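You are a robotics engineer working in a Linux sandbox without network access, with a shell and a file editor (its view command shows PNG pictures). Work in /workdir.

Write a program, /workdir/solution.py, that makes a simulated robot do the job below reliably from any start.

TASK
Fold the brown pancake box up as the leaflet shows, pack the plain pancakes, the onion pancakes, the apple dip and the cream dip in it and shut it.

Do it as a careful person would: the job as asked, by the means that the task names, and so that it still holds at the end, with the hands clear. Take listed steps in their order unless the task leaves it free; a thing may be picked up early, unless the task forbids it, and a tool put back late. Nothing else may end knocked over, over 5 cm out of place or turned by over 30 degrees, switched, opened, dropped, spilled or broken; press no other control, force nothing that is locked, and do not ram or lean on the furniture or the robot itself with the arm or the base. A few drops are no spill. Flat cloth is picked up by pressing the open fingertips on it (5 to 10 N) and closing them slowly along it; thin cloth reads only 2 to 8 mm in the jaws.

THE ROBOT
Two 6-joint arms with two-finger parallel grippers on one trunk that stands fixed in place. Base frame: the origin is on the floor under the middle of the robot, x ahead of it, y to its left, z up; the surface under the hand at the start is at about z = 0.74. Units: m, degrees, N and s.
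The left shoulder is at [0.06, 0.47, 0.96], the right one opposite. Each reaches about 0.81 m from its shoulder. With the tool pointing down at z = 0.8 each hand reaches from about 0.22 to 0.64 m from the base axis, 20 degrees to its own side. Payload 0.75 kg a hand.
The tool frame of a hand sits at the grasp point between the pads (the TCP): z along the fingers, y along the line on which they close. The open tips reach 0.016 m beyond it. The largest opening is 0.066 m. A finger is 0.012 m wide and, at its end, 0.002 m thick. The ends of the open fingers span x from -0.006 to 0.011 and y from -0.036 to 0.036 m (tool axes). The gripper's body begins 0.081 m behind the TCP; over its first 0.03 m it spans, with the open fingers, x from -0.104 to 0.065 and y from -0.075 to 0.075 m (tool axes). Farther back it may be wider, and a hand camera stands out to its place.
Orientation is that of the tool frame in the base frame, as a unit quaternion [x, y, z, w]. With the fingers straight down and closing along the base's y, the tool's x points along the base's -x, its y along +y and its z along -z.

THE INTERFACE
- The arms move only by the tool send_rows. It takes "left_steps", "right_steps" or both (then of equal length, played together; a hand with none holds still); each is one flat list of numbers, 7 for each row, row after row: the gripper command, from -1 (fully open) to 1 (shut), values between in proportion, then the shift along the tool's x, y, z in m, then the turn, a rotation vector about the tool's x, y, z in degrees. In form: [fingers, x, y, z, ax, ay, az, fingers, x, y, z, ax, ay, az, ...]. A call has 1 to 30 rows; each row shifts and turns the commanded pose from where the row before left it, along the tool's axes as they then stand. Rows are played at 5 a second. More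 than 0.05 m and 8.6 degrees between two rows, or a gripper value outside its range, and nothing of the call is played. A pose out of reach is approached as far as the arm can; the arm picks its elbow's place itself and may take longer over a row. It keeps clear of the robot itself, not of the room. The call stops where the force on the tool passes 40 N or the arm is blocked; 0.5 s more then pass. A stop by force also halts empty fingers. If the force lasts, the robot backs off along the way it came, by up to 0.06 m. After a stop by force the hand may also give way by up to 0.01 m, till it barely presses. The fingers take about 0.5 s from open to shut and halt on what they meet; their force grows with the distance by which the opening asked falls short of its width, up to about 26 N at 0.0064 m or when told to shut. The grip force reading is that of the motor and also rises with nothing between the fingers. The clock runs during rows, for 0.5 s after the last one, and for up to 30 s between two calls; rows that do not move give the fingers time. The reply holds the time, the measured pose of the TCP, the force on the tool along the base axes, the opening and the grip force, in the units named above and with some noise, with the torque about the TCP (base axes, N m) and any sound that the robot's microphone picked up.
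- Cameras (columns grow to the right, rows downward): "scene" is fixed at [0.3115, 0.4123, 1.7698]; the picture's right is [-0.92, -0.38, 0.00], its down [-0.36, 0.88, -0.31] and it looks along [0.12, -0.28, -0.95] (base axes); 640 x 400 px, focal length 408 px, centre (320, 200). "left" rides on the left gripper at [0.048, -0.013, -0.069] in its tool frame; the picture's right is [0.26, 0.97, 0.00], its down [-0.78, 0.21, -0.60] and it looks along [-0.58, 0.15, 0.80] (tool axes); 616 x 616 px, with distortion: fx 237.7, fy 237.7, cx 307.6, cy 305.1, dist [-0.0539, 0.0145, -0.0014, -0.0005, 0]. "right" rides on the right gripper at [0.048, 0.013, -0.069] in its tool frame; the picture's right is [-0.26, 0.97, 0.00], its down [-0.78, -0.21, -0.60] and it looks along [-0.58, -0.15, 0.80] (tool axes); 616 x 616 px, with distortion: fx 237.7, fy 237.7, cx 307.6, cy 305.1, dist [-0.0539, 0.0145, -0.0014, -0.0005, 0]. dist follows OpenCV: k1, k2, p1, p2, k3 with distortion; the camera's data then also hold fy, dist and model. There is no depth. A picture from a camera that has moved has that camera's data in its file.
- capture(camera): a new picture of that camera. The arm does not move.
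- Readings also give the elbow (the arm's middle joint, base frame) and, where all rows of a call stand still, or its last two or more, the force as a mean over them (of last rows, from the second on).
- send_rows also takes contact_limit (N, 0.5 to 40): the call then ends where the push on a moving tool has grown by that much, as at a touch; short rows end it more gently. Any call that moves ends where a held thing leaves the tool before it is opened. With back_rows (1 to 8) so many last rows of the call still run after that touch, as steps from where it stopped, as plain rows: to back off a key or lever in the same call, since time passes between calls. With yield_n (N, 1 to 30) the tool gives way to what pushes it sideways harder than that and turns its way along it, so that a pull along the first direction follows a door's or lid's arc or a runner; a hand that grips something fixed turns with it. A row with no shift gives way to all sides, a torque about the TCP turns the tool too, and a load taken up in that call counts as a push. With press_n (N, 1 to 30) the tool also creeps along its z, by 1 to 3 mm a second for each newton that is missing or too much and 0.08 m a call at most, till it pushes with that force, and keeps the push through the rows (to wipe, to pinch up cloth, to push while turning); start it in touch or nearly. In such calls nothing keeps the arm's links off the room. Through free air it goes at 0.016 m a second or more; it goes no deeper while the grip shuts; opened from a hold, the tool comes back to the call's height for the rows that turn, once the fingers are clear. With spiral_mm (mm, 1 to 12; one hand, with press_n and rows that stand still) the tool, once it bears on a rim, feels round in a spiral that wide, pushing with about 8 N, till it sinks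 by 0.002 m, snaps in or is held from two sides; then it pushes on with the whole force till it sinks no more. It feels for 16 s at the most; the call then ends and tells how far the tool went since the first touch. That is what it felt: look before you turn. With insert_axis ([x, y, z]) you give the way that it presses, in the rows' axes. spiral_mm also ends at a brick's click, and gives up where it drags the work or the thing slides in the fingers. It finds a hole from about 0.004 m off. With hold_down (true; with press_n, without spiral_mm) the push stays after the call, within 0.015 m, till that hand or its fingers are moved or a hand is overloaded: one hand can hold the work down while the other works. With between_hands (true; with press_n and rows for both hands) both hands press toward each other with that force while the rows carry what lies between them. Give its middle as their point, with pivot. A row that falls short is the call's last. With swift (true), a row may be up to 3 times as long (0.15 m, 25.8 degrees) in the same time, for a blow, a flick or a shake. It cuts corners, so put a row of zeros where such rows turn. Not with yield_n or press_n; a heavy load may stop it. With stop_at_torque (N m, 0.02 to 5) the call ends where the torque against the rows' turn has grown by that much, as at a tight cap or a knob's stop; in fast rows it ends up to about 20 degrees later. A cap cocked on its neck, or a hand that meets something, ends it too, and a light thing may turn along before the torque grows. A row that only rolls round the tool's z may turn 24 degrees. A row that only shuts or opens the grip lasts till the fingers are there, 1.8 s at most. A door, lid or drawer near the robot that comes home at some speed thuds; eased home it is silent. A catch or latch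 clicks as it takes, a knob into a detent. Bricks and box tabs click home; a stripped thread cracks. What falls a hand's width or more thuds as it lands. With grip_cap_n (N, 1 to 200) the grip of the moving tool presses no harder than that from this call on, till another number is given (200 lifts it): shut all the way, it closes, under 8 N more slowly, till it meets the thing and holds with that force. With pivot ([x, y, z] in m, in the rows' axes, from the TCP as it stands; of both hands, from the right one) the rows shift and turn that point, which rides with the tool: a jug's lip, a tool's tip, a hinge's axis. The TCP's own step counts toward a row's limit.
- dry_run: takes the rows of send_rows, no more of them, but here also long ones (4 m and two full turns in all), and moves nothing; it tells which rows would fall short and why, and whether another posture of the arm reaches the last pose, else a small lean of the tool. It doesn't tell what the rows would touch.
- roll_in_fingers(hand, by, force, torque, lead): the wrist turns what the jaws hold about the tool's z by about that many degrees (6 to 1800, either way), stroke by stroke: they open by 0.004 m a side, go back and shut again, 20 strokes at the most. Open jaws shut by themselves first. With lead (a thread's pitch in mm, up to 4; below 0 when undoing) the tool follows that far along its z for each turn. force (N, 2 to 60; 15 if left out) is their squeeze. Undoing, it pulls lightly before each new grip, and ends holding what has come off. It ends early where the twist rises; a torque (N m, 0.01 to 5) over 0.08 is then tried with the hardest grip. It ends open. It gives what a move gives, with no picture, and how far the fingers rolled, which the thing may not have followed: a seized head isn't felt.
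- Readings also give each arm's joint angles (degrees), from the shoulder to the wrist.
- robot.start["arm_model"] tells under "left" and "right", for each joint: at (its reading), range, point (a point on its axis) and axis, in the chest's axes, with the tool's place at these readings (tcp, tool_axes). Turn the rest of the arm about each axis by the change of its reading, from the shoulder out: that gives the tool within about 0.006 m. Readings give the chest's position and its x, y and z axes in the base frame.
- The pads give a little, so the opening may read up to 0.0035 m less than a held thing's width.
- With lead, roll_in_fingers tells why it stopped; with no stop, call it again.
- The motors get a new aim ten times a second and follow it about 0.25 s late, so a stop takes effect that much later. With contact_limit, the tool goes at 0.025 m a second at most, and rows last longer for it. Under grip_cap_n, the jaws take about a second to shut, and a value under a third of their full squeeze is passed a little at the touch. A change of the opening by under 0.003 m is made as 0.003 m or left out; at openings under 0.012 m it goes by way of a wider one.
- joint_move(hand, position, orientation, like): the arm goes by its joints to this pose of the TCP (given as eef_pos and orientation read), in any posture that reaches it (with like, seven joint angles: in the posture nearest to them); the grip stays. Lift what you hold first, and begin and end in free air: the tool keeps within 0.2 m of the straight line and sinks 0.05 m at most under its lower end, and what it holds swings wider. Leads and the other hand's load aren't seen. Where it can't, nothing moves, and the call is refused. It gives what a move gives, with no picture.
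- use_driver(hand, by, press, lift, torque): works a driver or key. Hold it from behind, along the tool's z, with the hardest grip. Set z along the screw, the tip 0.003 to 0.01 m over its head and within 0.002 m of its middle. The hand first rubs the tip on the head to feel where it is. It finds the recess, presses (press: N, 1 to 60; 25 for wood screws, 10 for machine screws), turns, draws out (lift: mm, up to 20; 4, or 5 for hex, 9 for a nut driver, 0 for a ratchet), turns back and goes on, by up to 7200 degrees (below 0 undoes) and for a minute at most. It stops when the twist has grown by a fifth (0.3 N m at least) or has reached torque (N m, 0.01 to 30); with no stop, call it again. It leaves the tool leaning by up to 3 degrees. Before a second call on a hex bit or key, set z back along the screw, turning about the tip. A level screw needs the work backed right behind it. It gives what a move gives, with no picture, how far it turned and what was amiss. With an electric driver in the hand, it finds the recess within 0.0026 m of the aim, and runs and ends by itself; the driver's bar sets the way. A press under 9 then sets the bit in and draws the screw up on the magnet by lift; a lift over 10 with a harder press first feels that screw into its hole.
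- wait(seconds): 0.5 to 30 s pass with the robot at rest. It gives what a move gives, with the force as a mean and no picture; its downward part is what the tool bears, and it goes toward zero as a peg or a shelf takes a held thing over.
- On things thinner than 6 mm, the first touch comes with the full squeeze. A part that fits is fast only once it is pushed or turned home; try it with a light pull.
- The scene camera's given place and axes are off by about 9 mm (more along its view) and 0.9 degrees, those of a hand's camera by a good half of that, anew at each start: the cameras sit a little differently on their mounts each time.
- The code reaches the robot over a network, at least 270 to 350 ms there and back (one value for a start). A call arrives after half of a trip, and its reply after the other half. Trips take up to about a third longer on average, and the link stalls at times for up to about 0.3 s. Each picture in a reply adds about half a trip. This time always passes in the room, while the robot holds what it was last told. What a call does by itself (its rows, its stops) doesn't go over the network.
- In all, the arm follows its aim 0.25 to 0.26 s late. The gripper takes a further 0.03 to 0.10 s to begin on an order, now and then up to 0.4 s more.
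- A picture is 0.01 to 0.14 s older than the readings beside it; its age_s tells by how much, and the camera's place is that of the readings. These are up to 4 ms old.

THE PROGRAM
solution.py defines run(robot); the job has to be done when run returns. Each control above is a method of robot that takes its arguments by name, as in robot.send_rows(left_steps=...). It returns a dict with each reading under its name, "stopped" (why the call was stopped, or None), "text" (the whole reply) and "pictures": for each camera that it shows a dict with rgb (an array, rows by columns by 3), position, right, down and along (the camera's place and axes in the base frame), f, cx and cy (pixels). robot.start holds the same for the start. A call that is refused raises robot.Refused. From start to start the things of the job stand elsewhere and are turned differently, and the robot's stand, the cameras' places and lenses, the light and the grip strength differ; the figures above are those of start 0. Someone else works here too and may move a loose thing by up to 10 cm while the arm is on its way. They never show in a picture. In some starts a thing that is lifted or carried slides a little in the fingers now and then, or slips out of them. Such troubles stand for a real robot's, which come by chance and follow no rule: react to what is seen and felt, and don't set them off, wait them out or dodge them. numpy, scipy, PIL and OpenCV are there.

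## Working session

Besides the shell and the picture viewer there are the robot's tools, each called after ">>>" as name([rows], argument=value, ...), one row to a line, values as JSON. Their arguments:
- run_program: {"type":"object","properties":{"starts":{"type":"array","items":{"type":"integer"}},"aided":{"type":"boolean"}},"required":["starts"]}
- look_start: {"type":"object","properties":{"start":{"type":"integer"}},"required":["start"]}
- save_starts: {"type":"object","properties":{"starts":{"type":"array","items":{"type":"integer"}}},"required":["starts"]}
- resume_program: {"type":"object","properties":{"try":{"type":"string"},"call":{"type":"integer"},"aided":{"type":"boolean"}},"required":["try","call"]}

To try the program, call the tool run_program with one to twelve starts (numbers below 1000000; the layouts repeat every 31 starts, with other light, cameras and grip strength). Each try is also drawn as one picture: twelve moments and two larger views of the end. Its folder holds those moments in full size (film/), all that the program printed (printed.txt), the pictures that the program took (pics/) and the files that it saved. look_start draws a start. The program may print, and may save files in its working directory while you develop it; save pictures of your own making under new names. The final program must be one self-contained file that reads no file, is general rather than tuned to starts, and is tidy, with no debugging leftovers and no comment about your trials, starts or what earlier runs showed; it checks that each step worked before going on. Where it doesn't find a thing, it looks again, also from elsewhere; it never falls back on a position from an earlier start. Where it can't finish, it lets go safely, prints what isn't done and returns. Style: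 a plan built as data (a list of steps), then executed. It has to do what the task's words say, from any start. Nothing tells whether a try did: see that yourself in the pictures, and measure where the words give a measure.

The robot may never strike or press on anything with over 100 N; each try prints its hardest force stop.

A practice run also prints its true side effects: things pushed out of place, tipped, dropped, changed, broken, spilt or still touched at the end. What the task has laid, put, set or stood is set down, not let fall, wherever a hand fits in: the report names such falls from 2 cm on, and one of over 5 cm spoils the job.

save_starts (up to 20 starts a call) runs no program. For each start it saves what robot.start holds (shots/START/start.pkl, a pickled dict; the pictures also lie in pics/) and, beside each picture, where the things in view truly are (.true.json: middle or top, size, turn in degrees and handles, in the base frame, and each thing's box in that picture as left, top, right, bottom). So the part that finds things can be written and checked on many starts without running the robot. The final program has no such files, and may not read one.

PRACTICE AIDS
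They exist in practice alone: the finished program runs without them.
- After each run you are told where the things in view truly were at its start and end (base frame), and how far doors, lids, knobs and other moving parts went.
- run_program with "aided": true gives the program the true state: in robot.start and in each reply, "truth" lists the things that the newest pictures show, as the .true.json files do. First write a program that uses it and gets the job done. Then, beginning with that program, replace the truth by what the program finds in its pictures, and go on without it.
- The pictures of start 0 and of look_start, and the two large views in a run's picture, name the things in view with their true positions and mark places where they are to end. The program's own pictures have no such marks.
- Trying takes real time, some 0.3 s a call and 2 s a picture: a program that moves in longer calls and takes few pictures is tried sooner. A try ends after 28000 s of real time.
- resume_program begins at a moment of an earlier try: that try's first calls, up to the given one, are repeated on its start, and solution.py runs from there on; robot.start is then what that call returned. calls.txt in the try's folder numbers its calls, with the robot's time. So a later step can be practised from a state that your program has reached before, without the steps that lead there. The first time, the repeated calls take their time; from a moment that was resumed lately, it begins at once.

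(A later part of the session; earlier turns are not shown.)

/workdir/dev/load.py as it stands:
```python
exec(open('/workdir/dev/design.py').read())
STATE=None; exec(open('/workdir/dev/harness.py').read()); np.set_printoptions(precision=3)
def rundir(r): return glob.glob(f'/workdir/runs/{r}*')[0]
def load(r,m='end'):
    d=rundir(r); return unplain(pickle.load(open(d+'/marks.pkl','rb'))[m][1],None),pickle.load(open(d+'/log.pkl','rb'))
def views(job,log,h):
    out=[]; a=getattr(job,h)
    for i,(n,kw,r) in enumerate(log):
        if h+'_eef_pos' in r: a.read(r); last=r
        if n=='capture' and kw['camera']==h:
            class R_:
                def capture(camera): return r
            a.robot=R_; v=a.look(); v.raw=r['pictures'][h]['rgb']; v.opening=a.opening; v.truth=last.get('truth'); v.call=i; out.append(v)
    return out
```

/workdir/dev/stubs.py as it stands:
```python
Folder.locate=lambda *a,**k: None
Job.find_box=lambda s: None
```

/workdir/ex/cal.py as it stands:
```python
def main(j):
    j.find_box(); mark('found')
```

```bash
cd /workdir && for f in ex/[a-k].py ex/cal.py; do echo "## $f"; cat $f | cut -c1-260 | head -24; done | head -170; cat dev/mock.py; cat dev/geom.py
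```

```text
## ex/a.py
def pinch(j,name,edge,az,angle,gap=60,side=1,lean=0,N=10,over=3):
    a=j.left; inw=heading(az); E=np.array([*edge,0])*MM
    ax=frame(-UP,inw*side)@turn([0,1,0],lean); L=fingertip(-side,gap)+[-np.sign(lean)*5*MM,0,0]
    tilt=lambda t: turn(np.cross(UP,inw),-t)@ax
    P=lambda d,z,t,**k: j.box.carry('floor',Pose(E+inw*d*MM+UP*z*MM,tilt(t),gap,L,**k))
    a.travel(P(-8,50,8)); a.move(P(-8,3,8),step=8); a.move(P(-6,0,8),P(over,0,8),P(over,0,3),step=2); say('in')
    a.move(P(over,0,3,push=-UP*N),rest=1); a.grip(0,5,cap=5); say('pinched')
    c=j.box.at(0,0)+j.box.axes@inw*over*MM; j.box=j.box.but(x=c[0],y=c[1])
    flat=Pose(E,tilt(3),0,L,-UP*N); end=j.box.but({name:angle})
    a.move(*[b.carry(name,flat) for b in j.box.toward(end,degrees=3)]); say('raised')
    a.play([(a.goal.but(gap=66,push=-UP*5),a.q_goal)]*3,grip_cap_n=200)
    a.move(a.goal.backed(30).but(shift=UP*0.01),step=6); j.box=j.box.but({name:0.572*(angle-12.6)}); say('off')
def hold_pose(x,y,az,roll=0,gap=0,push=(0,0,0)):
    return Pose(np.array([x,y,CARD/2])*MM,pointing(az,0,roll),gap,np.array([2.5,0,6])*MM,push)
def grab(j,name,flat,box,gap=40,back=50):
    a=j.left; p=box.carry(name,flat).but(gap=gap)
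    a.travel(p.backed(back).but(shift=UP*0.04)); a.move(p.backed(back),p,step=8); say('around'); a.grip(0,4); j.box=box; say('gripped')
def follow(j,name,flat,end,push=4,label=None):
    j.left.move(*[b.carry(name,flat).but(push=-UP*push) for b in j.box.toward(end)]); j.box=end; say(label or 'moved')
def main(j):
    n='left back ear'; a=j.left
    pinch(j,n,(-EAR_EDGE,94),0,55,side=-1); mark('pinched')
    fl=hold_pose(-150,106,-40)
    grab(j,n,fl,j.box.but({n:42}),back=40); mark('gripped')
## ex/b.py
def main(j):
    j.raise_back_wall(); mark('back')
    j.left.travel(Pose(j.box.at(-60,-110,150),j.box.pointing(90,90,0),66)); j.locate('back wall'); mark('seen')
    j.pinch_up('front wall',(55,-WALL_EDGE),90,1,35); j.left.move(j.left.goal.but(shift=UP*0.03+j.box.axes@flat(0,-30))); j.left.travel(Pose(j.box.at(-60,-110,150),j.box.pointing(90,90,0),66))
    j.hold(); j.locate('back wall','front wall'); mark('held')
    j.crease_front_wall(); mark('front')
## ex/c.py
def pinch(self, panel, edge, azimuth, side, angle=55, gap=60, tilt0=3, N=10, cap=5, steps=(35,)):
        arm, inward, shove = self.left, heading(azimuth), 3
        def grasp(depth, height, tilt, push=0):
            axes = turn(np.cross(inward, UP), tilt) @ frame(-UP, inward * side)
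            return Pose(flat(*edge, height) + inward * depth * MM, axes, gap, fingertip(-side, gap), -UP * push)
        def pose(*values):
            return self.box.carry("floor", grasp(*values))
        arm.travel(pose(-8, 50, 8))
        arm.move(pose(-8, 3, 8), step=10)
        arm.move(pose(-6, 0, 8), pose(shove, 0, 8), pose(shove, 0, tilt0), pose(shove, 0, tilt0, N), step=2.5, rest=1); say('pressed')
        arm.grip(0, rows=5, cap=cap)
        self.box = self.box.shifted(*inward[:2] * shove)
        say("pinched")
        for a in steps:
            self.lead(panel, grasp(0, 0, tilt0, N).but(gap=0), self.box.but({panel: a})); say(f"raised {a} "+arm.text.split('left_grasp_force')[1][:6])
            ok=arm.opening>gap-6
            if not ok: break
        arm.play([(arm.goal.but(gap=FULL_GAP, push=-UP * 5), arm.q_goal)] * 3, grip_cap_n=200); say('open')
        arm.move(arm.goal.but(shift=-self.box.axes@inward*4*MM,push=(0,0,0))); say('off')
        self.box = self.box.but({panel: sprung(angle)*ok})
        arm.move(arm.goal.backed(20).but(shift=UP * 0.01), arm.goal.backed(20).but(shift=UP * 0.06), step=12)
        return ok

def main(j):
## ex/d.py
def main(j):
    arm, wall = j.left, "front wall"
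    j.hold(); j.locate('front wall'); mark('held')
    def at(fold):
        box = j.box.but({wall: fold})
        gap, dip = ramp(fold, [70, 120], [56, 20]), ramp(fold, [30, 60, 90, 130], [74, 82, 90, 72])
        depth = ramp(fold,[80,100],[8,0])
        pad = fingertip(-1, gap) - flat(0, 0, depth)
        return (box, Pose(box.on(wall, 40, -WALL_EDGE + 10 - depth, 0), box.pointing(90, dip), gap, pad))
    def go(*folds):
        for f in folds:
            j.steer([at(x) for x in sweep(j.box.folds[wall],f,4)]); say(f'to {f:.0f}')
    j.box=j.box.but({wall:12})
    first = at(12)[1].but(shift=j.box.axes @ flat(0, -7))
    arm.travel(first.but(shift=UP * 0.1)); arm.move(first, step=12); say("behind")
    go(40,80,120,135,143,152,62); mark('once')
    go(150,62)
    go(150); j.robot.wait(seconds=10); go(62)
    rest=tf(wall)
    def inner(fold):
        box = j.box.but({wall: fold}); return Pose(box.on(wall, 40, -WALL_EDGE + 8, 3), box.pointing(90, 80), 56, fingertip(1,56))
    for d in (8,16,24,36):
        arm.move(inner(rest+8),inner(rest-d),step=4); say(f'back {d}')
        arm.move(inner(rest+8),step=4); say('free')
## ex/e.py
def look(j,*p):
    j.left.travel(Pose(j.box.at(-110,-90,160),j.box.pointing(60,80,0),66),rest=1); j.locate(*p)
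def fork(j,bx,bz,dip,gap,y=-20):
    return Pose(j.box.at(bx,y,bz),j.box.pointing(0,dip,180,10),gap,fingertip(-1,gap))
def arc(c,r,a): return (c[0]-r*cos(a),c[1]+r*sin(a))
def side(j):
    L=j.left; O=(-103.3,1.5)
    j.approach(fork(j,-245,10,42,0),30)
    L.move(fork(j,-224,13,42,0),step=6); say('under')
    for a,r,gap in [(15,114,0),(30,107,0),(50,105,30),(75,105,55),(102,105,60)]:
        a0=np.degrees(np.arctan2(j.box.local(L.goal.place)[2]-O[1],O[0]-j.box.local(L.goal.place)[0])); r0=np.hypot(*(j.box.local(L.goal.place)[[0,2]]-O)); g0=L.goal.gap
        L.move(*[fork(j,*arc(O,ramp(b,[a0,a],[r0,r]),b),42,ramp(b,[a0,a],[g0,gap])) for b in sweep(a0,a,4)[1:]]); say(f'raise {a}')
    mark('raised')
    for p in [(-68,92,42,58),(-62,72,55,54),(-62,57,68,47),(-66,45,78,41),(-72,37,85,34),(-80,31,90,26),(-88,28,90,18)]:
        L.move(fork(j,*p),step=4,rest=1); say(f'roll {p}'); 
        if p[1] in (72,45,31): L.look()
    mark('rolled')
    L.move(fork(j,-95,25,90,10),step=3,rest=2); say('closed')
    L.grip(0); say('squeezed'); L.look(); mark('squeezed')
    L.grip(30); say('open'); j.retreat(60); say('off'); j.scene(); say('scene')
def main(j):
    j.push_wall('back wall',68,146,22); look(j,'back wall'); mark('back')
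    j.swing_ear('back'); j.swing_ear('front'); mark('swung')
    j.push_wall('back wall',72,93); look(j,'front wall','back wall','left inner'); j.push_wall('front wall',72,93)
## ex/f.py
def fork(j,bx,bz,dip,gap,y=-28):
    return Pose(j.box.at(bx,y,bz),j.box.pointing(0,dip,180),gap,fingertip(-1,gap))
def arc(c,r,a): return (c[0]-r*cos(a),c[1]+r*sin(a))
def main(j):
    j.box=j.box.shifted(2,5); j.box.folds.update({'back wall':74,'front wall':79,'left front ear':98,'left back ear':98,'left inner':21})
    L=j.left; O=(-103.3,1.5)
    j.approach(fork(j,-245,10,42,0),30)
    L.move(fork(j,-222,11,42,0),step=6); say('under')
    for a,r,gap in [(15,114,0),(30,107,0),(50,105,30),(75,105,55),(104,105,60)]:
        a0=np.degrees(np.arctan2(j.box.local(L.goal.place)[2]-O[1],O[0]-j.box.local(L.goal.place)[0])); r0=np.hypot(*(j.box.local(L.goal.place)[[0,2]]-O)); g0=L.goal.gap
        L.move(*[fork(j,*arc(O,ramp(b,[a0,a],[r0,r]),b),42,ramp(b,[a0,a],[g0,gap])) for b in sweep(a0,a,4)[1:]]); say(f'raise {a}')
    mark('raised')
    for p in [(-60,92,48,60),(-54,69,65,56),(-54,57,72,54),(-57,45,78,49),(-63,35,85,42),(-72,28,90,33),(-84,25,90,21)]:
        L.move(fork(j,*p),step=4,rest=1); say(f'roll {p}'); 
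        if p[1] in (69,45,28): L.look()
    mark('rolled')
    L.move(fork(j,-95,25,90,10),step=3,rest=2); say('closed')
    L.grip(0); say('squeezed'); L.look(); mark('squeezed')
    L.grip(30); say('open'); j.retreat(60); say('off'); j.scene(); say('scene')
## ex/g.py
def fork(j,bx,bz,dip,gap,y=-20,lean=10):
    return Pose(j.box.at(bx,y,bz),j.box.pointing(0,dip,180,lean),gap,fingertip(-1,gap))
def arc(c,r,a): return (c[0]-r*cos(a),c[1]+r*sin(a))
def main(j):
    L=j.left; O=(-103.3,1.5)
    j.approach(fork(j,-245,10,42,0),30)
    L.move(fork(j,-224,13,42,0),step=6)
    L.move(*[fork(j,*arc(O,ramp(a,[6,15,30],[121,114,106]),a),ramp(a,[50,102],[42,22]),0) for a in sweep(6,102,4)]); say('raised')
    for bx,bz,dip in [(-69,93,18),(-64,83,16),(-63,77,16)]:
        L.move(fork(j,bx,bz,dip,0),step=4,rest=1); say(f'over {bx} {bz}')
    mark('over')
    for bx,bz,f in [(-62,75,8),(-61,74,14),(-60,73,20),(-58,72,24),(-56,71,24)]:
        L.move(fork(j,bx,bz,16,0).but(push=-UP*f),step=3,rest=1); say(f'iron {bx} {bz} {f}')
    L.look()
    L.move(fork(j,-59,76,16,0),fork(j,-75,90,16,0),fork(j,-120,100,20,0),step=5); say('off')
    L.move(fork(j,-150,115,28,66),step=10); say('open'); mark('ironed')
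    for ax,az,dip,gap in [(-145,38,30,66),(-125,42,35,66),(-112,45,45,62),(-105.5,45,55,55),(-105.5,40,68,47),(-105.5,36,78,41),(-105.5,33,85,34),(-105.5,30,90,26),(-105.5,28,90,18),(-105.5,26,90,10)]:
        L.move(fork(j,ax+gap*sin(dip),az+gap*cos(dip),dip,gap),step=5,rest=1); say(f'roll {ax} {az} {gap}')
    L.grip(0); say('squeezed'); L.look(); mark('squeezed')
    L.grip(30); say('open'); j.retreat(60); say('off')
## ex/h.py
def look(j,*p):
    j.left.travel(Pose(j.box.at(-110,-90,160),j.box.pointing(60,80,0),66),rest=1); j.locate(*p)
def fork(j,bx,bz,dip,gap,y=-20,lean=10):
    return Pose(j.box.at(bx,y,bz),j.box.pointing(0,dip,180,lean),gap,fingertip(-1,gap))
def arc(c,r,a): return (c[0]-r*cos(a),c[1]+r*sin(a))
def side(j):
    L=j.left; O=(-103.3,1.5)
    j.approach(fork(j,-245,10,42,0),30)
    L.move(fork(j,-224,13,42,0),step=6)
    L.move(*[fork(j,*arc(O,ramp(a,[6,15,30],[121,114,106]),a),ramp(a,[50,94],[42,34]),0) for a in sweep(6,94,4)]); say('raised')
    for bx,bz,dip in [(-80,100,28),(-69,93,20),(-64,83,16),(-63,77,16)]:
        L.move(fork(j,bx,bz,dip,0),step=4,rest=1); say(f'over {bx} {bz}')
    mark('over')
    for bx,bz,f in [(-62,75,8),(-61,74,14),(-60,72,20)]:
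        L.move(fork(j,bx,bz,16,0).but(push=-UP*f),step=3,rest=1); say(f'iron {bx} {bz} {f}')
    L.move(fork(j,-59,76,16,0),fork(j,-75,90,16,0),fork(j,-120,100,20,0),step=5); say('off')
    L.move(fork(j,-150,115,28,66),step=10); say('open'); mark('ironed')
    for ax,az,dip,gap in [(-145,38,30,66),(-125,42,35,66),(-112,45,45,62),(-105.5,45,55,55),(-105.5,40,68,47),(-105.5,36,78,41),(-105.5,33,85,34),(-105.5,30,90,26),(-105.5,28,90,18),(-105.5,26,90,10)]:
        L.move(fork(j,ax+gap*sin(dip),az+gap*cos(dip),dip,gap),step=5,rest=1); say(f'roll {ax} {az} {gap}')
    L.grip(0); say('squeezed'); L.look(); mark('squeezed')
    L.grip(30); say('open'); j.retreat(60); say('off')
# mock.py exp.py start | run mark : kinematic dry run with clearance checks (perception stubbed)
import sys,io,contextlib,os
ARGS=sys.argv[1:]
exec(open('/workdir/dev/load.py').read())
class Refused(Exception): pass
class Mock:
    Refused=Refused
    def __init__(s,start):
        s.start=start; s.st={k:v for k,v in start.items() if k!='truth'}; s.st['text']=''; s.ch={h:Chain(start['arm_model'][h],np.array(start['chest position'])) for h in HANDS}
        s.cmd={h:(np.array(s.st[h+'_eef_pos']),Rotation.from_quat(s.st[h+'_orientation']).as_matrix()) for h in HANDS}
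        s.q={h:np.array(s.st[h+'_joint angles'])[MOVING_JOINTS] for h in HANDS}
    def put(s,h,p,R,like=None):
        q,m=s.ch[h].solve(p,R,s.q[h] if like is None else like)
        if m>0.002: print('MOCK: out of reach',h,p,m,q.round(0))
        if like is None and np.abs(q-s.q[h]).max()>22: print('MOCK: joint jump',h,s.q[h].round(0),q.round(0))
        s.q[h]=q; s.cmd[h]=(p,R); a=getattr(J,h); qq=a.q_goal if like is None else q; p,R=s.ch[h].pose(qq)
        s.st[h+'_eef_pos']=list(p); s.st[h+'_orientation']=list(Rotation.from_matrix(R).as_quat()); s.st[h+'_joint angles']=list(np.insert(qq,2,0))
    def send_rows(s,**kw):
        for h in s.ch:
            if h+'_steps' in kw:
                rows=np.reshape(kw[h+'_steps'],(-1,7)); assert len(rows)<=30
                for r in rows:
                    assert np.linalg.norm(r[1:4])<=0.05 and np.linalg.norm(r[4:])<=8.6,r
                    p,R=s.cmd[h]; s.put(h,p+R@r[1:4],R@from_rotvec(r[4:])); s.st[h+'_opening']=max((1-r[0])*0.033,0.0022)
        s.st['clock']+=0.8+0.2*len(rows); return dict(s.st)
    def joint_move(s,hand,position,orientation,like=None):
        s.put(hand,np.array(position),Rotation.from_quat(orientation).as_matrix(),np.array(like)[MOVING_JOINTS]); return dict(s.st)
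    def capture(s,camera): return dict(stopped=None,pictures=s.start['pictures'])
    def wait(s,seconds): return dict(s.st)
from scipy.spatial import cKDTree
LIM=float(os.environ.get('LIM',8)); WAY=None
def check(arm,items):
    worst={}; Q=[]; other=J.right if arm is J.left else J.left; O=cKDTree(arm_cloud(other.chain,other.name,other.q_goal,other.goal.gap)[0])
    for k,(box,gap,q) in enumerate(items):
        Q.append(q); W,tag=arm_cloud(arm.chain,arm.name,q,gap); c={}
        if box is not None:
            for n in PANELS:
                d=panel_dist(box,n,W)
                if not TRAVEL: d[tag=='tip']=99
                i=d.argmin(); c[n]=(d[i],tag[i])
            c.update({k_:v for k_,v in clear(arm.chain,arm.name,q,gap,box,PANELS).items() if k_ not in PANELS})
        d=O.query(W)[0]; c['arm']=(d.min()/MM-15,tag[d.argmin()])
        for n,v in c.items():
            if v[0]<worst.get(n,(LIM,))[0]: worst[n]=(*v,k)
    Q=np.array(Q); L=arm.chain.limits; m=min((Q-L[:,0]).min(),(L[:,1]-Q).min()); q5=np.abs(Q[:,4]).min()
    txt=' '.join(f'{n}:{v[0]:.0f}({v[1]}@{v[2]}/{len(items)})' for n,v in worst.items())+(f' LIMIT {m:.0f} {Q[np.minimum(Q-L[:,0],L[:,1]-Q).min(1).argmin()].round(0)}' if m<8 else '')+(f' Q5 {q5:.0f}' if q5<20 else '')+(f' ELBOW {Q[:,2].min():.0f}' if Q[:,2].min()<35 else '')
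    if txt:
        import traceback; fr=[f for f in traceback.extract_stack() if f.filename=='<string>' and f.name not in ('play','move','travel','steer','lead','check','play2','travel2','steer2','grip','<module>','main')]
        print('  !',arm.name[0],'/'.join(f'{f.name}:{f.lineno}' for f in fr[-2:]),txt)
_play=Arm.play; _steer=Folder.steer
def play2(self,track,**kw):
    if WAY is None: items=[(J.box,p.gap,q) for p,q in track]
    else:
        items=[]; k=0
        for p,q in track:
            items.append((WAY[min(k,len(WAY)-1)][0],p.gap,q))
            if k<len(WAY) and np.allclose(p.tcp,WAY[k][1].tcp,atol=1e-6) and np.allclose(p.axes,WAY[k][1].axes,atol=1e-6): k+=1
    if items: check(self,items)
    return _play(self,track,**kw)
def steer2(self,way,*a,**kw):
    global WAY
    WAY=way
    try: return _steer(self,way,*a,**kw)
    finally: WAY=None
TRAVEL=False; _travel=Arm.travel
def travel2(*a,**k):
    global TRAVEL
    TRAVEL=True
    try: return _travel(*a,**k)
    finally: TRAVEL=False
Arm.travel=travel2; Arm.play=play2; Folder.steer=steer2
exec(open('/workdir/dev/stubs.py').read())
def say(label,arm=None):
    if os.environ.get('V'): a=arm or J.left; print(label,a.q.round(0),J.box.local(a.point()).round(0))
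def mark(name): print('==',name,'calls',J.robot.n,'t %.0f'%J.robot.clock)
exec(open(ARGS[0]).read())
if len(ARGS)==3 and '_' in ARGS[1]:
    job,L=load(ARGS[1],ARGS[2]); n=int(ARGS[1].split('start')[1])%31; s0=pickle.load(open(f'/workdir/shots/{n}/start.pkl','rb')); m=Mock(s0); R_=Logged(m,0); J=job; J.robot=R_
    for h in HANDS:
        a=getattr(J,h); a.robot=R_; m.q[h]=a.q.copy(); m.put(h,*a.aim)
    todo=[None]
else: todo=ARGS[1:]
for n in todo:
    if n is not None:
        n=int(n); print('start',n); R_=Logged(Mock(pickle.load(open(f'/workdir/shots/{n}/start.pkl','rb'))),0); J=TOP()(R_); J.box=STARTS[n]
        for h in HANDS: getattr(J,h).anchor(REST[h])
    try: main(J)
    except Trouble as e:
        import traceback; print('TROUBLE',e,[f'{f.name}:{f.lineno}' for f in traceback.extract_tb(e.__traceback__)][2:])
    mark('end')
# offline clearance checks (exec after the sources)
def hand_cloud(name,gap):
    P=[];tag=[]
    for s in (-1,1):
        for z in np.r_[np.arange(16,-50,-4.),-50,-65,-80]:
            k=min(1,(16-z)/66); x0,x1=-2.5-26.5*k,7.5+21.5*k; yi=gap/2+4*k; yo=gap/2+1.5+25.5*k
            for x in np.linspace(x0,x1,3+int(k*4)):
                for y in (yi,yo): P.append((x,s*y,z)); tag.append('tip' if z>-25 else 'finger')
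    def block(x,y,z,t):
        for a in sweep(*x,13):
            for b in sweep(*y,13):
                for c in sweep(*z,14): P.append((a,b,c)); tag.append(t)
    block((-25,25),(-75,75),(-108,-81),'rail'); cy=-13 if name=='left' else 13
    block((40,65),(cy-15,cy+15),(-95,-68),'cam'); block((-104,-60),(-25,25),(-150,-100),'d405'); block((-30,30),(-30,30),(-215,-120),'body')
    return np.array(P)*MM,np.array(tag)
_cl={}
def arm_cloud(chain,name,q,gap):
    k=(name,round(gap/2)*2)
    if k not in _cl: _cl[k]=hand_cloud(name,k[1])
    P,tag=_cl[k]; p,R,pts,ax=chain.links(q); W=P@R.T+p
    u=ax[4]; v=np.cross(ax[3],u)
    F=np.array([pts[4]+(pts[2]-pts[4])*t+0.03*(a*u+b*v) for t in np.linspace(0,1,14) for a,b in ((1,0),(-1,0),(0,1),(0,-1))])
    return np.vstack([W,F]),np.r_[tag,['forearm']*len(F)]
def panel_dist(box,name,W):
    R,t=box.placing(name); L=(W-t)@R/MM; poly=np.array(PANELS[name][3],float); a=poly; b=np.roll(poly,-1,0); e=b-a
    ok=(e**2).sum(1)>1e-9; a,b,e=a[ok],b[ok],e[ok]
    d=L[:,None,:2]-a; tt=np.clip((d*e).sum(2)/(e**2).sum(1),0,1); dist=np.linalg.norm(d-tt[...,None]*e,axis=2).min(1)
    y=L[:,None,1]; cr=((a[:,1]>y)!=(b[:,1]>y))&(L[:,None,0]<a[:,0]+(y-a[:,1])*e[:,0]/np.where(e[:,1]==0,1e-9,e[:,1]))
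    dist[cr.sum(1)%2==1]=0
    return np.hypot(dist,np.maximum(np.abs(L[:,2]-1.5)-1.5,0))
def clear(chain,name,q,gap,box,skip=()):
    W,tag=arm_cloud(chain,name,q,gap); out={}
    for n in PANELS:
        d=panel_dist(box,n,W); d[(tag=='tip')&(n in skip)]=999; i=d.argmin(); out[n]=(d[i],tag[i])
    z=np.where(tag=='tip',9,W[:,2]); i=z.argmin(); out['table']=((z[i]-TABLE)/MM,tag[i])
    g=np.maximum(W[:,0]-0.177,W[:,2]-0.85); i=g.argmin(); out['guard']=(g[i]/MM,tag[i])
    e=np.where(W[:,1]<0.48,0.62+(W[:,2]-TABLE)*0.35-W[:,0],9); i=e.argmin(); out['easel']=(e[i]/MM,tag[i])
    out['shoulder']=((np.linalg.norm(chain.links(q)[2][4,:2]-chain.points[0,:2])-0.16)/MM,'wrist')
    return out
def show(chain,name,poses,boxes,bend=1,skip=(),lim=12,labels=None,quiet=False):
    q=None; worst=999; lines=[]; Q=[]
    for i,(p,b) in enumerate(zip(poses,boxes)):
        q,m=chain.posture(p.tcp,p.axes) if q is None else chain.solve(p.tcp,p.axes,q); Q.append(q)
        c=clear(chain,name,q,p.gap,b,skip) if not quiet else {}
        lines.append(f"{labels[i] if labels is not None else i:>5.0f} q {q.round(0).astype(int)} {'MISS %.3f'%m if m>.002 else ''} "+' '.join(f'{k}:{v[0]:.0f}({v[1]})' for k,v in c.items() if v[0]<lim))
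        if m>.002: worst=-99
    Q=np.array(Q); margin=min(worst,(Q-chain.limits[:,0]).min(),(chain.limits[:,1]-Q).min(),np.abs(Q[:,4]).min(),Q[:,2].min()-20)
    if not quiet: print('\n'.join(lines))
    return margin
```

```bash
cd /workdir && sed -n '22,60p' ex/e.py | cut -c1-260; for f in ex/[i-l].py; do echo "## $f"; cat $f | cut -c1-260 | tail -16; done; cat dev/stubs.py; cat runs/020_start13/printed.txt | cut -c1-250 | head -12; for r in 032 035 039; do echo "#### $r"; cat runs/${r}_start13/printed.txt | cut -c1-200 | head -60; done
```

```text
    j.push_wall('back wall',68,146,22); look(j,'back wall'); mark('back')
    j.swing_ear('back'); j.swing_ear('front'); mark('swung')
    j.push_wall('back wall',72,93); look(j,'front wall','back wall','left inner'); j.push_wall('front wall',72,93)
    mark('ears'); side(j)
## ex/i.py
def main(j):
    L=j.left; j.box=j.box.shifted(3,3)
    L.move(fork(j,-112,95,30,66),fork(j,-87,96,35,66),fork(j,-66,88,45,63),step=6); say('in')
    for p in [(-57,75,58),(-53,60,74),(-57,43,90),(-66,31,101),(-76,25,108)]:
        L.move(fork(j,*p),step=4); say(f'roll {p}')
    mark('rolled')
    for p in [(-83,27.3,108),(-89,29.2,108),(-95,31.2,108)]:
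        L.move(fork(j,*p),step=2,rest=1); say(f'close {p}')
    L.grip(0,rows=4,cap=10); say('squeezed'); mark('squeezed')
    for k in range(3):
        L.move(L.goal.but(shift=-UP*0.002,push=-UP*5*(k+1)),step=1,rest=1); say(f'down {k}')
    L.look(); mark('down')
    L.grip(0,rows=3); say('hard')
    L.move(L.goal.but(shift=-UP*0.003,push=-UP*20),step=1,rest=1); say('down')
    L.move(L.goal.but(push=(0,0,0),gap=26),step=1,rest=1); say('open')
    L.grip(40); say('open'); j.retreat(60); say('off')
## ex/j.py
def main(j):
    L=j.left
    P=Pose(j.box.at(-97,-15,70),j.box.pointing(0,90,-90),44)
    L.travel(P.backed(45)); L.move(P,step=10,rest=1); say('above')
    for f in (5,10,15,20,25,30):
        L.move(P.but(shift=-UP*0.003,push=-UP*f),step=2,rest=2); say(f'press {f}')
    L.move(P.backed(45),step=10); say('off'); L.look(); say('look')
    j.left.travel(Pose(j.box.at(-20,-30,140),j.box.pointing(150,70,0),66),rest=1); L.look()
## ex/k.py
    vs=[]
    for at,ang in [((-150,-10,140),(0,65,90)),((-190,-120*j.box.mirror+ (0 if j.box.mirror>0 else -130),120),(35*(j.box.mirror>0),48,90))]:
        j.left.travel(Pose(j.box.at(*at),j.box.pointing(*ang),66),rest=1); vs.append(j.left.look())
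    j.locate(*p,views=vs); say('looked')
def main(j):
    j.box=j.box.but({"front wall": 88, "back wall": 88, "left front ear": 90, "left back ear": 90,"left outer": 90, "left rim": 90, "left inner": 90,'right back ear':-10})
    j.right.aim=j.right.read_pose
    j.unhold(); j.right.travel(REST['right'])
    j.left.move(j.left.goal.but(shift=j.box.axes@flat(-150,-30,0)))
    look(j,'right back ear','right front ear')
    j.carry_box(0.42,0.205,180+j.box.yaw+82); j.box=j.box.mirrored(); j.box.yaw+=360
    look(j,'left back ear','left front ear'); mark('turned')
    j.hold(); 
    j.pinch_up('left inner',(-237.7,-32),0,1,65,9); look(j,'left back ear','left front ear','left inner'); mark('inner')
    j.swing_ear('back'); j.swing_ear('front'); mark('swung')
    j.raise_side(); j.roll_side(); j.press_side(); mark('side2')
## ex/l.py
def main(j):
    L=j.left
    for cap in (8,4,2):
        L.grip(0,rows=4,cap=cap); say(f'cap {cap}')
    for dip in (100, 90):
        L.move(j.fork(-97.5 + 38 * cos(dip), 65 - 42 * sin(dip), dip), step=2, rest=1); say(f"upright {dip}")
    L.move(L.goal.but(shift=-UP*0.004),step=1,rest=1); say('down')
    L.grip(0,rows=4,cap=1); say(f'cap 1')
    L.grip(40); say('open'); j.retreat(60)
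    j.press_side(); mark('side2')
Folder.locate=lambda *a,**k: None
Job.find_box=lambda s: None
left share 0.5375201288244766 x [ 0.25 -0.09  0.29 -2.95  2.4   3.87 -1.51  4.04 -0.47  1.83 -0.21  0.3  -0.12 -6.17 36.14  2.34] 
 doubt [0.67 0.09 0.09 0.02 0.05 0.5  0.66 0.25 0.5  0.46 0.04 0.04 0.49 3.52 3.23 0.67] 1619 box 0.33582794836833757 0.17013808339992592 -85.66276524096331
right share 0.5928816734311583 x [ 0.03  0.11 -0.48  0.83  1.08  2.14 -0.95 -4.09 -3.8   3.18 -0.16 -0.57  0.1   1.39  7.15 -1.84] 
 doubt [0.64 0.21 0.21 0.03 0.05 0.49 1.34 0.33 0.47 0.48 0.04 0.04 0.49 7.1  3.13 0.64] 1307 box 0.3353888137008225 0.16914557865688493 -85.83746595105657
twist 0.17470071009326205 shift [2.39 0.16 0.  ]
== found #33 t=83 d(5,5,-0) 
== end #33 t=83 d(5,5,-0) 
#### 032
#37 pinched l(-164,91,-1) e(0.8,-2.8,-1.3) F(-1,-0,14) op59.6 | d(6,5,-0) 
#38 raised l(-141,92,50) e(0.2,-2.1,-2.1) F(-6,-5,12) op59.6 | d(6,5,-1) lbe=51
#39 eased l(-158,92,28) e(0.7,-2.1,-1.4) F(6,7,2) op59.6 | d(6,5,-1) lbe=26
#41 off l(-151,92,105) e(0.2,-2.2,-2.8) F(0,2,-6) op65.7 | d(6,5,-1) lbe=22
locate [ 0.14  0.07 -0.67 -0.83] [0.27 0.51 0.09 7.89] 98 {'left back ear': 26}
#44 around l(-126,105,24) e(0.4,-1.3,-1.7) F(0,14,-9) op36.5 | d(15,-3,2) lbe=20
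locate [ -6.03 -16.25   2.47   0.  ] [0.6  1.12 0.26 8.  ] 63 {'left back ear': 41}
#46 gripped [-142.92  118.51    1.5 ] l(-134,119,27) e(3.3,-0.6,1.7) F(4,12,-6) op2.2 | d(3,3,-1) lbe=39
#50 turned l(-133,117,30) e(-1.2,-1.2,-0.3) F(1,-8,4) op2.1 | d(6,6,0) tilt1 lbe=41
#51 10 40 l(-134,111,40) e(-0.6,-1.7,-1.0) F(-2,12,-7) op2.1 | d(7,5,0) tilt2 lbe=40 bw=7 fw=2
#52 25 27 l(-139,105,43) e(-0.4,-0.7,-1.2) F(-2,10,-7) op2.7 | d(8,5,1) tilt3 lbe=26 bw=17 fw=3
#53 45 7 l(-141,100,43) e(1.5,0.1,-0.8) F(1,-2,5) op3.4 | d(8,1,0) tilt4 lbe=5 bw=32 fw=4
#54 62 0 l(-141,92,48) e(1.7,-0.7,-1.4) F(-2,9,-6) op3.4 | d(7,-3,-1) tilt3 lbe=-3 bw=51 fw=3
#58 hold r(204,-24,2) e(-1.2,-1.7,-0.7) F(4,-4,16) op60.2 | d(6,-2,-2) tilt1 
== upright #58 t=146 d(6,-2,-2) tilt1 
#60 bent l(-141,34,41) e(0.0,-0.1,0.2) F(-2,7,-8) op3.4 | d(6,-1,-3) lbe=-14 rbe=-5
#62 eased l(-141,74,50) e(1.8,-2.8,-1.4) F(3,-9,5) op2.1 | d(6,-1,-3) lbe=5 row=-2
#64 released l(-189,-20,114) e(-0.4,-1.1,-0.5) F(-3,8,-5) op30.1 | d(6,-1,-3) lbe=3
locate [-6.86 -1.36 -2.29 -0.89 -0.07] [0.21 0.2  0.08 0.67 0.98] 149 {'back wall': 77, 'left back ear': 4}
== back #67 t=183 d(5,6,-1) 
#71 pinched l(55,-134,-1) e(0.2,-2.9,-1.1) F(-1,-1,19) op65.5 | d(5,3,-1) bw=78
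#72 raised l(55,-117,46) e(-0.3,-3.5,1.1) F(-7,-9,25) op59.6 | d(5,4,-1) fw=47 bw=78
#73 eased l(55,-131,25) e(-0.3,-4.6,0.6) F(3,2,10) op59.6 | d(5,4,-1) fw=24 bw=78
#75 off l(55,-120,102) e(-0.1,-0.6,-1.6) F(0,0,-7) op65.9 | d(5,4,-1) fw=21 bw=78
locate [-1.47  0.51  0.17 -1.1 ] [0.23 0.46 0.11 1.36] 79 {'front wall': 22}
#80 bent l(59,-30,31) e(4.0,-2.1,2.7) F(-8,-10,17) op44.4 | d(7,13,-2) fw=139 rfe=-3 bw=78 lfe=-3
locate [ 7.   -0.68 -1.75 -1.85  0.04] [0.18 0.23 0.07 0.5  0.43] 216 {'front wall': 83, 'back wall': 77}
== front #85 t=242 d(5,6,-0) fw=85
#89 pinched l(-240,-34,-2) e(-2.1,-2.1,-2.3) F(-2,-2,18) op65.7 | d(2,6,-0) lbe=3
#90 raised l(-218,-34,50) e(-3.9,-2.2,-1.3) F(-6,-5,16) op60.9 | d(2,5,-0) liw=48 lwt=4 lbe=3
#91 eased l(-236,-34,28) e(-4.5,-2.4,-1.4) F(-2,3,10) op60.8 | d(2,5,-0) liw=26 lbe=3
#93 off l(-222,-34,104) e(1.5,-1.5,-3.4) F(-1,1,-8) op65.9 | d(2,5,-0) liw=21 lbe=3
locate [-1.87  2.74  0.05  3.53 -1.09  3.09] [0.2  0.22 0.08 0.5  0.45 5.1 ] 194 {'front wall': 87, 'back wall': 76, 'left inner': 30}
== inner #95 t=273 d(5,7,-0) fw=85
#98 behind l(-137,102,8) e(3.8,-0.8,-1.1) F(0,-0,4) op0.0 | d(5,7,-0) lbe=3 liw=21
#100 swung l(-53,52,20) e(0.4,-1.5,-1.7) F(-2,-8,4) op0.0 | d(5,7,-0) lbe=161 bw=74
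#102 eased l(-118,26,26) e(0.2,-1.8,-2.5) F(2,-6,4) op0.0 | d(5,7,-0) lbe=98 liw=21
#105 behind l(-146,-93,15) e(0.5,-1.2,-1.4) F(-1,1,4) op0.0 | d(5,7,-0) liw=21 lbe=98
#107 swung l(-53,-50,16) e(1.1,-0.1,-2.2) F(0,8,-7) op0.0 | d(5,9,-1) lfe=164 fw=79 lbe=98
#109 eased l(-116,-25,17) e(2.0,-2.2,-3.3) F(-1,9,-7) op0.0 | d(5,9,-1) lfe=99 lbe=98 liw=21
locate [-2.64  1.99 -1.57 -0.05 -9.72 -1.81  0.07  0.74] [0.25 0.33 0.1  0.89 1.11 5.14 7.85 7.99] 144 {'front wall': 87, 'back wall': 66, 'left inner': 28, 'left front ear': 86, 'left back ear': 87}
== ears #113 t=361 d(7,11,0) lfe=99 fw=79 lbe=98
#117 hook 60 l(-198,-1,40) e(0.5,-0.7,-2.7) F(-4,9,-7) op40.2 | d(7,11,0) tilt2 liw=31 lwt=5 row=2 low=7 lfe=99 lbe=98
#118 hook 120 l(-154,0,43) e(-3.8,0.3,-1.1) F(-3,6,-0) op2.9 | d(7,11,0) tilt1 lwt=10 liw=21 low=36 lfe=99 lbe=98
#119 hook 150 l(-158,4,28) e(-26.1,3.9,0.4) F(-17,-3,14) op3.4 | d(10,13,0) lwt=20 liw=22 low=26 lfe=99 lbe=98
#120 hook 165 l(-159,6,15) e(-32.4,5.8,-0.9) F(-19,-2,11) op3.4 | d(12,16,0) lwt=35 liw=23 low=13 lfe=99 lbe=98
#121 hook 175 l(-159,6,6) e(-34.0,6.0,-1.6) F(-20,-4,9) op3.1 | d(13,16,0) lwt=46 liw=19 low=5 lfe=99 lbe=98
#122 hook 60 l(-197,-2,43) e(1.5,-2.0,0.2) F(2,-6,3) op40.9 | d(13,14,1) liw=18 lwt=20 low=16 lfe=99 lbe=98
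locate [ 1.1  -6.74  1.34 -3.7 ] [0.27 0.36 0.16 0.97] 141 {'left inner': 84}
== hook #126 t=408 d(7,13,0) lfe=99 liw=18 fw=79 lwt=20
== end #126 t=408 d(7,13,0) lfe=99 liw=18 fw=79 lwt=20
#### 035
#98 behind l(-131,132,127) e(3.8,-0.1,-3.1) F(-6,15,-6) op0.0 | d(5,7,-0) lbe=3
#101 bent l(-78,27,32) e(-0.5,-0.1,-3.6) F(1,5,20) op0.0 | d(5,8,-0) lbe=-23 bw=147 rbe=-22
#103 eased l(-133,117,135) e(1.8,-1.3,-1.4) F(3,-11,3) op0.0 | d(5,3,1) rbe=-10 lbe=-3
locate [-5.22  0.93  0.64 -2.83] [0.26 0.3  0.11 0.61] 133 {'back wall': 83}
== back #107 t=318 d(6,8,0) rbe=-10 fw=85
#110 behind l(-139,102,11) e(2.4,-0.3,-2.3) F(-0,2,3) op0.0 | d(6,8,0) lbe=-3 liw=21 rbe=-10
#113 swung l(-60,38,19) e(1.2,-1.3,-2.5) F(-2,-7,4) op0.0 | d(6,8,0) lbe=144 bw=80 fw=85 rbe=-10
#114 eased l(-122,23,22) e(0.5,-2.8,-1.1) F(2,-6,4) op0.0 | d(6,8,0) lbe=79 liw=21
#117 behind l(-140,-102,15) e(1.1,-0.9,-0.7) F(-1,0,4) op0.0 | d(6,8,0) liw=21 rbe=-10 fw=85
#120 swung l(-61,-39,18) e(-0.1,-0.8,-1.6) F(-1,6,-3) op0.0 | d(6,10,-1) lfe=149 fw=82 lbe=79 rbe=-10
#121 eased l(-122,-27,18) e(0.3,-2.5,-1.7) F(-0,7,-8) op0.0 | d(6,10,-1) lfe=82 lbe=79 liw=21 rbe=-10
== swung #122 t=373 d(6,10,-1) lfe=82 rbe=-10 liw=21 lbe=79
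#124 behind l(-133,121,133) e(2.2,-2.2,-0.9) F(-4,13,-6) op0.0 | d(6,10,-1) rbe=-10 lbe=79
#125 bent l(-134,71,143) e(1.3,-0.6,-2.3) F(-3,12,-6) op0.0 | d(6,10,-1) llw=2 rbe=-10 lbe=79 liw=21
#127 eased l(-134,116,135) e(0.9,-2.1,-1.2) F(3,-11,4) op0.0 | d(6,10,-1) rbe=-10 lbe=79
locate [-0.09  0.75 -0.69 -0.99 -3.28 -0.22] [0.22 0.27 0.1  0.92 0.66 4.95] 166 {'front wall': 86, 'back wall': 83, 'left inner': 29}
#133 behind l(58,-98,60) e(3.5,-0.5,-0.0) F(1,0,5) op44.0 | d(7,10,-0) fw=81 rbe=-10 bw=85 lfe=82
#134 bent l(57,-69,49) e(2.0,-0.9,-2.0) F(1,0,1) op44.2 | d(7,10,-0) fw=87 rbe=-10 bw=85 lfe=82
#136 eased l(56,-86,59) e(1.2,1.2,-2.2) F(7,6,-6) op44.0 | d(7,10,-0) fw=85 rbe=-10 bw=85 lfe=82
== ears #137 t=411 d(7,10,-0) fw=85 rbe=-10 bw=85 lfe=82
#140 under l(-230,-21,12) e(-5.9,-0.9,-1.2) F(-8,5,-8) op0.0 | d(7,10,-0) liw=21 rbe=-10 lfe=82 lbe=79
#141 raise 15 l(-218,-20,31) e(-4.6,-0.0,-0.4) F(-6,6,-7) op0.0 | d(7,10,-0) liw=35 lwt=6 rbe=-10 lfe=82 lbe=79
#142 raise 30 l(-198,-20,53) e(-2.2,0.3,-1.7) F(-6,5,-6) op0.0 | d(7,10,-0) liw=46 lwt=11 low=6 lfe=82 rbe=-10 lbe=79
#143 raise 50 l(-174,-19,81) e(-3.2,1.0,-1.1) F(-6,6,-6) op29.4 | d(7,10,-0) tilt1 liw=51 lwt=13 low=21 lfe=82 lbe=79 rbe=-10
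#144 raise 75 l(-131,-19,102) e(-0.8,1.3,-1.3) F(-5,7,-6) op54.7 | d(7,10,-0) liw=49 lwt=12 low=51 lfe=82 lbe=81
#145 raise 102 l(-81,-19,104) e(0.6,0.6,-0.6) F(-3,3,3) op61.0 | d(7,10,-0) liw=44 lwt=10 lfe=88 low=82 lbe=88
== raised #145 t=429 d(7,10,-0) liw=44 lwt=10 lfe=88 low=82 lbe=88
#146 roll (-68, 92, 42, 58) l(-67,-20,92) e(0.9,-0.3,0.2) F(-2,3,7) op58.5 | d(7,10,-0) lwt=11 liw=50 lfe=90 low=89 lbe=89 rbe=-10
#147 roll (-62, 72, 55, 54) l(-61,-21,73) e(0.6,-1.0,1.2) F(0,5,-4) op53.3 | d(7,10,-0) lwt=14 liw=75 lfe=90 low=90 lbe=90 fw=82
#149 roll (-62, 57, 68, 47) l(-61,-21,57) e(1.1,-0.5,0.3) F(-1,0,-5) op46.2 | d(7,10,-0) lwt=12 liw=99 lfe=90 low=90 lbe=90 fw=82
#150 roll (-66, 45, 78, 41) l(-65,-20,46) e(1.3,-0.3,0.6) F(-3,-5,6) op39.3 | d(7,10,-0) liw=116 lwt=11 lfe=90 low=90 lbe=90 fw=82
#152 roll (-72, 37, 85, 34) l(-70,-19,38) e(1.9,0.9,0.6) F(-2,-6,6) op33.3 | d(7,10,-0) liw=127 lwt=12 lfe=90 low=90 lbe=90 fw=82
#153 roll (-80, 31, 90, 26) l(-78,-19,33) e(2.5,1.1,1.9) F(0,-3,8) op27.0 | d(7,10,-0) liw=125 lfe=90 lwt=25 low=90 lbe=90 fw=82
#155 roll (-88, 28, 90, 18) l(-85,-19,29) e(3.0,1.3,1.1) F(2,-1,11) op19.6 | d(7,10,-0) liw=124 lfe=90 low=90 lwt=38 lbe=90 fw=83
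== rolled #155 t=443 d(7,10,-0) liw=124 lfe=90 low=90 lwt=38 lbe=90 fw=83
#156 closed l(-93,-19,26) e(1.9,1.1,0.8) F(0,-1,10) op11.6 | d(7,10,-0) liw=122 lfe=90 low=90 lwt=53 lbe=90 fw=83
#157 squeezed l(-94,-19,25) e(0.7,1.1,0.2) F(0,-0,9) op8.3 | d(7,10,-0) liw=121 lfe=90 low=90 lwt=58 lbe=90 fw=83
== squeezed #158 t=447 d(7,10,-0) liw=121 lfe=90 low=90 lwt=59 lbe=90 fw=83
#159 open l(-94,-20,24) e(1.5,0.2,-1.4) F(1,1,5) op30.5 | d(7,10,-0) lfe=90 liw=116 low=90 lwt=48 lbe=90 fw=83
#160 off l(-94,-33,113) e(1.0,-2.6,-2.2) F(1,1,-8) op30.2 | d(7,10,-0) liw=73 lwt=29 lfe=82 low=52 rbe=-10
#161 scene l(-94,-33,113) e(1.0,-2.6,-2.2) F(1,1,-8) op30.2 | d(7,10,-0) liw=73 lwt=29 lfe=82 low=52 rbe=-10
== end #161 t=451 d(7,10,-0) liw=73 lwt=29 lfe=82 low=52 rbe=-10
#### 039
#110 behind l(-139,102,12) e(2.7,-0.3,-2.1) F(-2,1,4) op0.0 | d(6,8,0) bw~85 fw~85 lbe=-3 liw=21 rbe=-10
#113 swung l(-54,47,18) e(1.3,-2.0,-2.4) F(-3,-7,4) op0.0 | d(6,8,0) lbe=156 bw=78 rbe=-10 fw=85
#114 eased l(-117,22,22) e(0.8,-2.2,-0.9) F(1,-7,4) op0.0 | d(6,8,0) bw~78 fw~85 lbe=86 liw=21 rbe=-10
#117 behind l(-140,-102,15) e(1.0,-1.3,-0.6) F(-1,1,4) op0.0 | d(6,8,0) bw~78 liw=21 rbe=-10 fw=85
#120 swung l(-55,-48,18) e(-0.0,-0.5,-0.9) F(-0,8,-7) op0.0 | d(6,10,-1) bw~78 lfe=162 fw=79 lbe=86 rbe=-10
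#121 eased l(-117,-25,17) e(1.7,-1.5,-3.2) F(-0,9,-7) op0.0 | d(6,10,-1) bw~78 fw~79 lfe=90 lbe=86 liw=21 rbe=-10
== swung #122 t=374 d(6,10,-1) bw~78 fw~79 lfe=90 rbe=-10 lbe=86 liw=21
#124 behind l(-132,121,133) e(2.6,-1.8,-1.5) F(-3,14,-6) op0.0 | d(6,10,-1) bw~78 fw~79 rbe=-10 lbe=86
#125 bent l(-133,71,142) e(2.1,-1.1,-2.8) F(-3,13,-6) op0.0 | d(6,10,-1) bw~92 fw~79 llw=2 rbe=-10 lbe=86 l=2 liw=21
#127 eased l(-133,117,134) e(2.2,-1.9,-2.1) F(3,-11,2) op0.0 | d(6,10,-1) bw~85 fw~79 rbe=-10 lbe=86
locate [-1.66  2.13 -1.6   0.91 -3.34 -4.31] [0.25 0.3  0.1  1.04 0.66 5.39] 152 {'front wall': 88, 'back wall': 83, 'left inner': 25}
#133 behind l(59,-98,60) e(4.1,-0.3,-0.4) F(1,-0,4) op44.0 | d(8,11,1) fw=79 rbe=-10 lfe=90 bw=85
#134 bent l(58,-69,48) e(2.7,-0.7,-2.4) F(0,-1,1) op44.2 | d(8,11,1) fw=84 rbe=-10 bw=85 lfe=90
#136 eased l(57,-86,58) e(2.4,1.5,-2.3) F(7,8,-5) op44.0 | d(8,11,1) fw=85 rbe=-10 bw=85 lfe=90
== ears #137 t=412 d(8,11,1) fw=85 rbe=-10 lfe=90 bw=85
#141 raised l(-97,-19,105) e(-0.7,0.9,-2.6) F(-3,2,4) op0.0 | d(9,11,1) tilt7 bw~85 fw~85 riw=3 lwt=2 liw=22 rwt=3 low=86 lfe=90 row=2 lbe=89
#142 over -80 100 l(-88,-18,97) e(-7.7,1.8,-2.8) F(-10,-4,7) op0.0 | d(9,12,1) tilt6 bw~84 fw~84 lwt=12 liw=23 rwt=3 low=93 lfe=134 row=2 lbe=134
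#143 over -69 93 l(-72,-18,91) e(-3.3,1.9,-1.6) F(-2,-5,6) op0.0 | d(8,13,1) bw~84 fw~84 liw=41 lwt=12 lfe=109 low=92 lbe=109
#144 over -64 83 l(-67,-18,83) e(-2.9,2.1,-0.5) F(-1,-5,8) op0.0 | d(8,13,1) bw~84 liw=52 lwt=18 lfe=106 low=92 lbe=106 fw=84
#145 over -63 77 l(-64,-17,77) e(-0.9,2.6,-0.3) F(-5,-3,7) op0.0 | d(8,13,1) bw~84 liw=60 lwt=21 lfe=106 low=92 lbe=105 fw=84
== over #145 t=433 d(8,13,1) bw~84 liw=60 lwt=21 lfe=106 low=92 lbe=105 fw=84
#146 iron -62 75 8 l(-62,-17,75) e(0.3,2.9,-0.2) F(-1,-3,20) op0.0 | d(8,13,1) bw~84 liw=39 lwt=42 lfe=106 low=92 lbe=105 fw=84
#147 iron -61 74 14 l(-60,-17,73) e(0.5,2.8,-0.7) F(-1,0,21) op0.0 | d(8,13,1) bw~84 liw=30 lwt=57 lfe=105 low=92 lbe=104 fw=84
#148 iron -60 72 20 l(-60,-17,71) e(0.4,2.8,-1.3) F(-3,0,26) op0.0 | d(8,13,1) bw~84 liw=21 lwt=79 lfe=101 low=91 lbe=101 fw=84
#149 off l(-118,-21,96) e(1.5,-1.1,-4.1) F(0,-1,-8) op0.0 | d(8,13,1) bw~84 fw~84 liw=29 lwt=41 lfe=90 low=52 lbe=86
#150 open l(-148,-20,112) e(2.1,-0.3,-3.0) F(0,-1,-8) op65.9 | d(8,13,1) bw~84 fw~84 liw=29 lwt=40 low=48 lfe=90 lbe=86 rbe=-10
== ironed #150 t=444 d(8,13,1) bw~84 fw~84 liw=29 lwt=40 low=48 lfe=90 lbe=86 rbe=-10
#151 roll -145 38 66 l(-111,-21,93) e(0.9,-1.4,-1.7) F(-2,2,4) op65.9 | d(8,13,1) bw~84 fw~84 lwt=47 liw=32 low=52 lfe=90 lbe=86 rbe=-10
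#152 roll -125 42 66 l(-85,-21,92) e(2.0,-1.0,-3.7) F(-4,6,-8) op65.9 | d(8,13,1) bw~84 fw~84 lwt=49 liw=33 lfe=90 low=66 lbe=86
#153 roll -112 45 62 l(-68,-20,86) e(0.4,-0.2,-2.6) F(-3,7,-9) op62.4 | d(8,12,1) bw~84 fw~84 lwt=48 liw=33 lfe=90 low=78 lbe=88
#154 roll -105.5 45 55 l(-59,-20,74) e(1.6,0.1,-2.3) F(-1,8,-6) op54.7 | d(8,12,1) bw~84 lwt=52 liw=34 lfe=90 low=88 lbe=89 fw=84
#155 roll -105.5 40 47 l(-59,-21,55) e(3.1,-0.6,-2.4) F(-1,-0,-4) op46.1 | d(8,12,1) bw~84 lwt=68 liw=43 lfe=90 low=90 lbe=90 fw=84
#156 roll -105.5 36 41 l(-62,-20,44) e(3.4,-0.4,-0.8) F(-4,-7,5) op40.3 | d(8,12,1) bw~84 lwt=77 lfe=90 liw=50 low=90 lbe=90 fw=84
#157 roll -105.5 33 34 l(-69,-20,35) e(2.7,-0.2,-1.0) F(-3,-5,5) op32.5 | d(8,12,1) bw~85 lfe=90 lwt=87 liw=56 low=90 lbe=90 fw=85
#158 STOP stopped in row 3 (left hand): the held thing left the tool; the commanded pose is now the measured one
#159 roll -105.5 30 26 l(-77,-18,33) e(2.4,1.8,3.4) F(3,5,-9) op24.6 | d(8,13,1) tilt1 bw~85 lfe=90 liw=63 low=89 lwt=93 lbe=90 fw=85
#160 roll -105.5 28 18 l(-84,-16,32) e(4.0,3.6,4.2) F(3,3,2) op20.2 | d(7,15,1) tilt1 bw~85 lfe=90 liw=67 low=89 lwt=95 lbe=90 fw=86
#161 roll -105.5 26 10 l(-91,-16,31) e(4.5,3.7,4.8) F(2,0,5) op19.3 | d(4,15,-0) bw~85 lfe=90 liw=69 low=89 lwt=94 lbe=90 fw=86
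#162 squeezed l(-91,-16,31) e(4.4,3.6,4.6) F(1,-0,5) op19.2 | d(4,15,-0) bw~85 lfe=90 liw=70 low=89 lwt=93 lbe=90 fw=86
== squeezed #163 t=464 d(4,15,-0) bw~85 lfe=90 liw=70 low=89 lwt=93 lbe=90 fw=86
#164 open l(-92,-16,31) e(3.3,4.0,4.7) F(1,2,5) op30.4 | d(2,15,-0) bw~85 lfe=89 liw=63 lwt=91 low=89 lbe=89 fw=86
#165 off l(-94,-28,119) e(1.7,2.3,3.8) F(1,2,-7) op30.9 | d(-1,7,1) bw~85 fw~85 liw=38 lwt=54 lfe=89 low=51 rbe=-10
== end #165 t=469 d(-1,7,1) bw~85 fw~85 liw=38 lwt=54 lfe=89 low=51 rbe=-10
```

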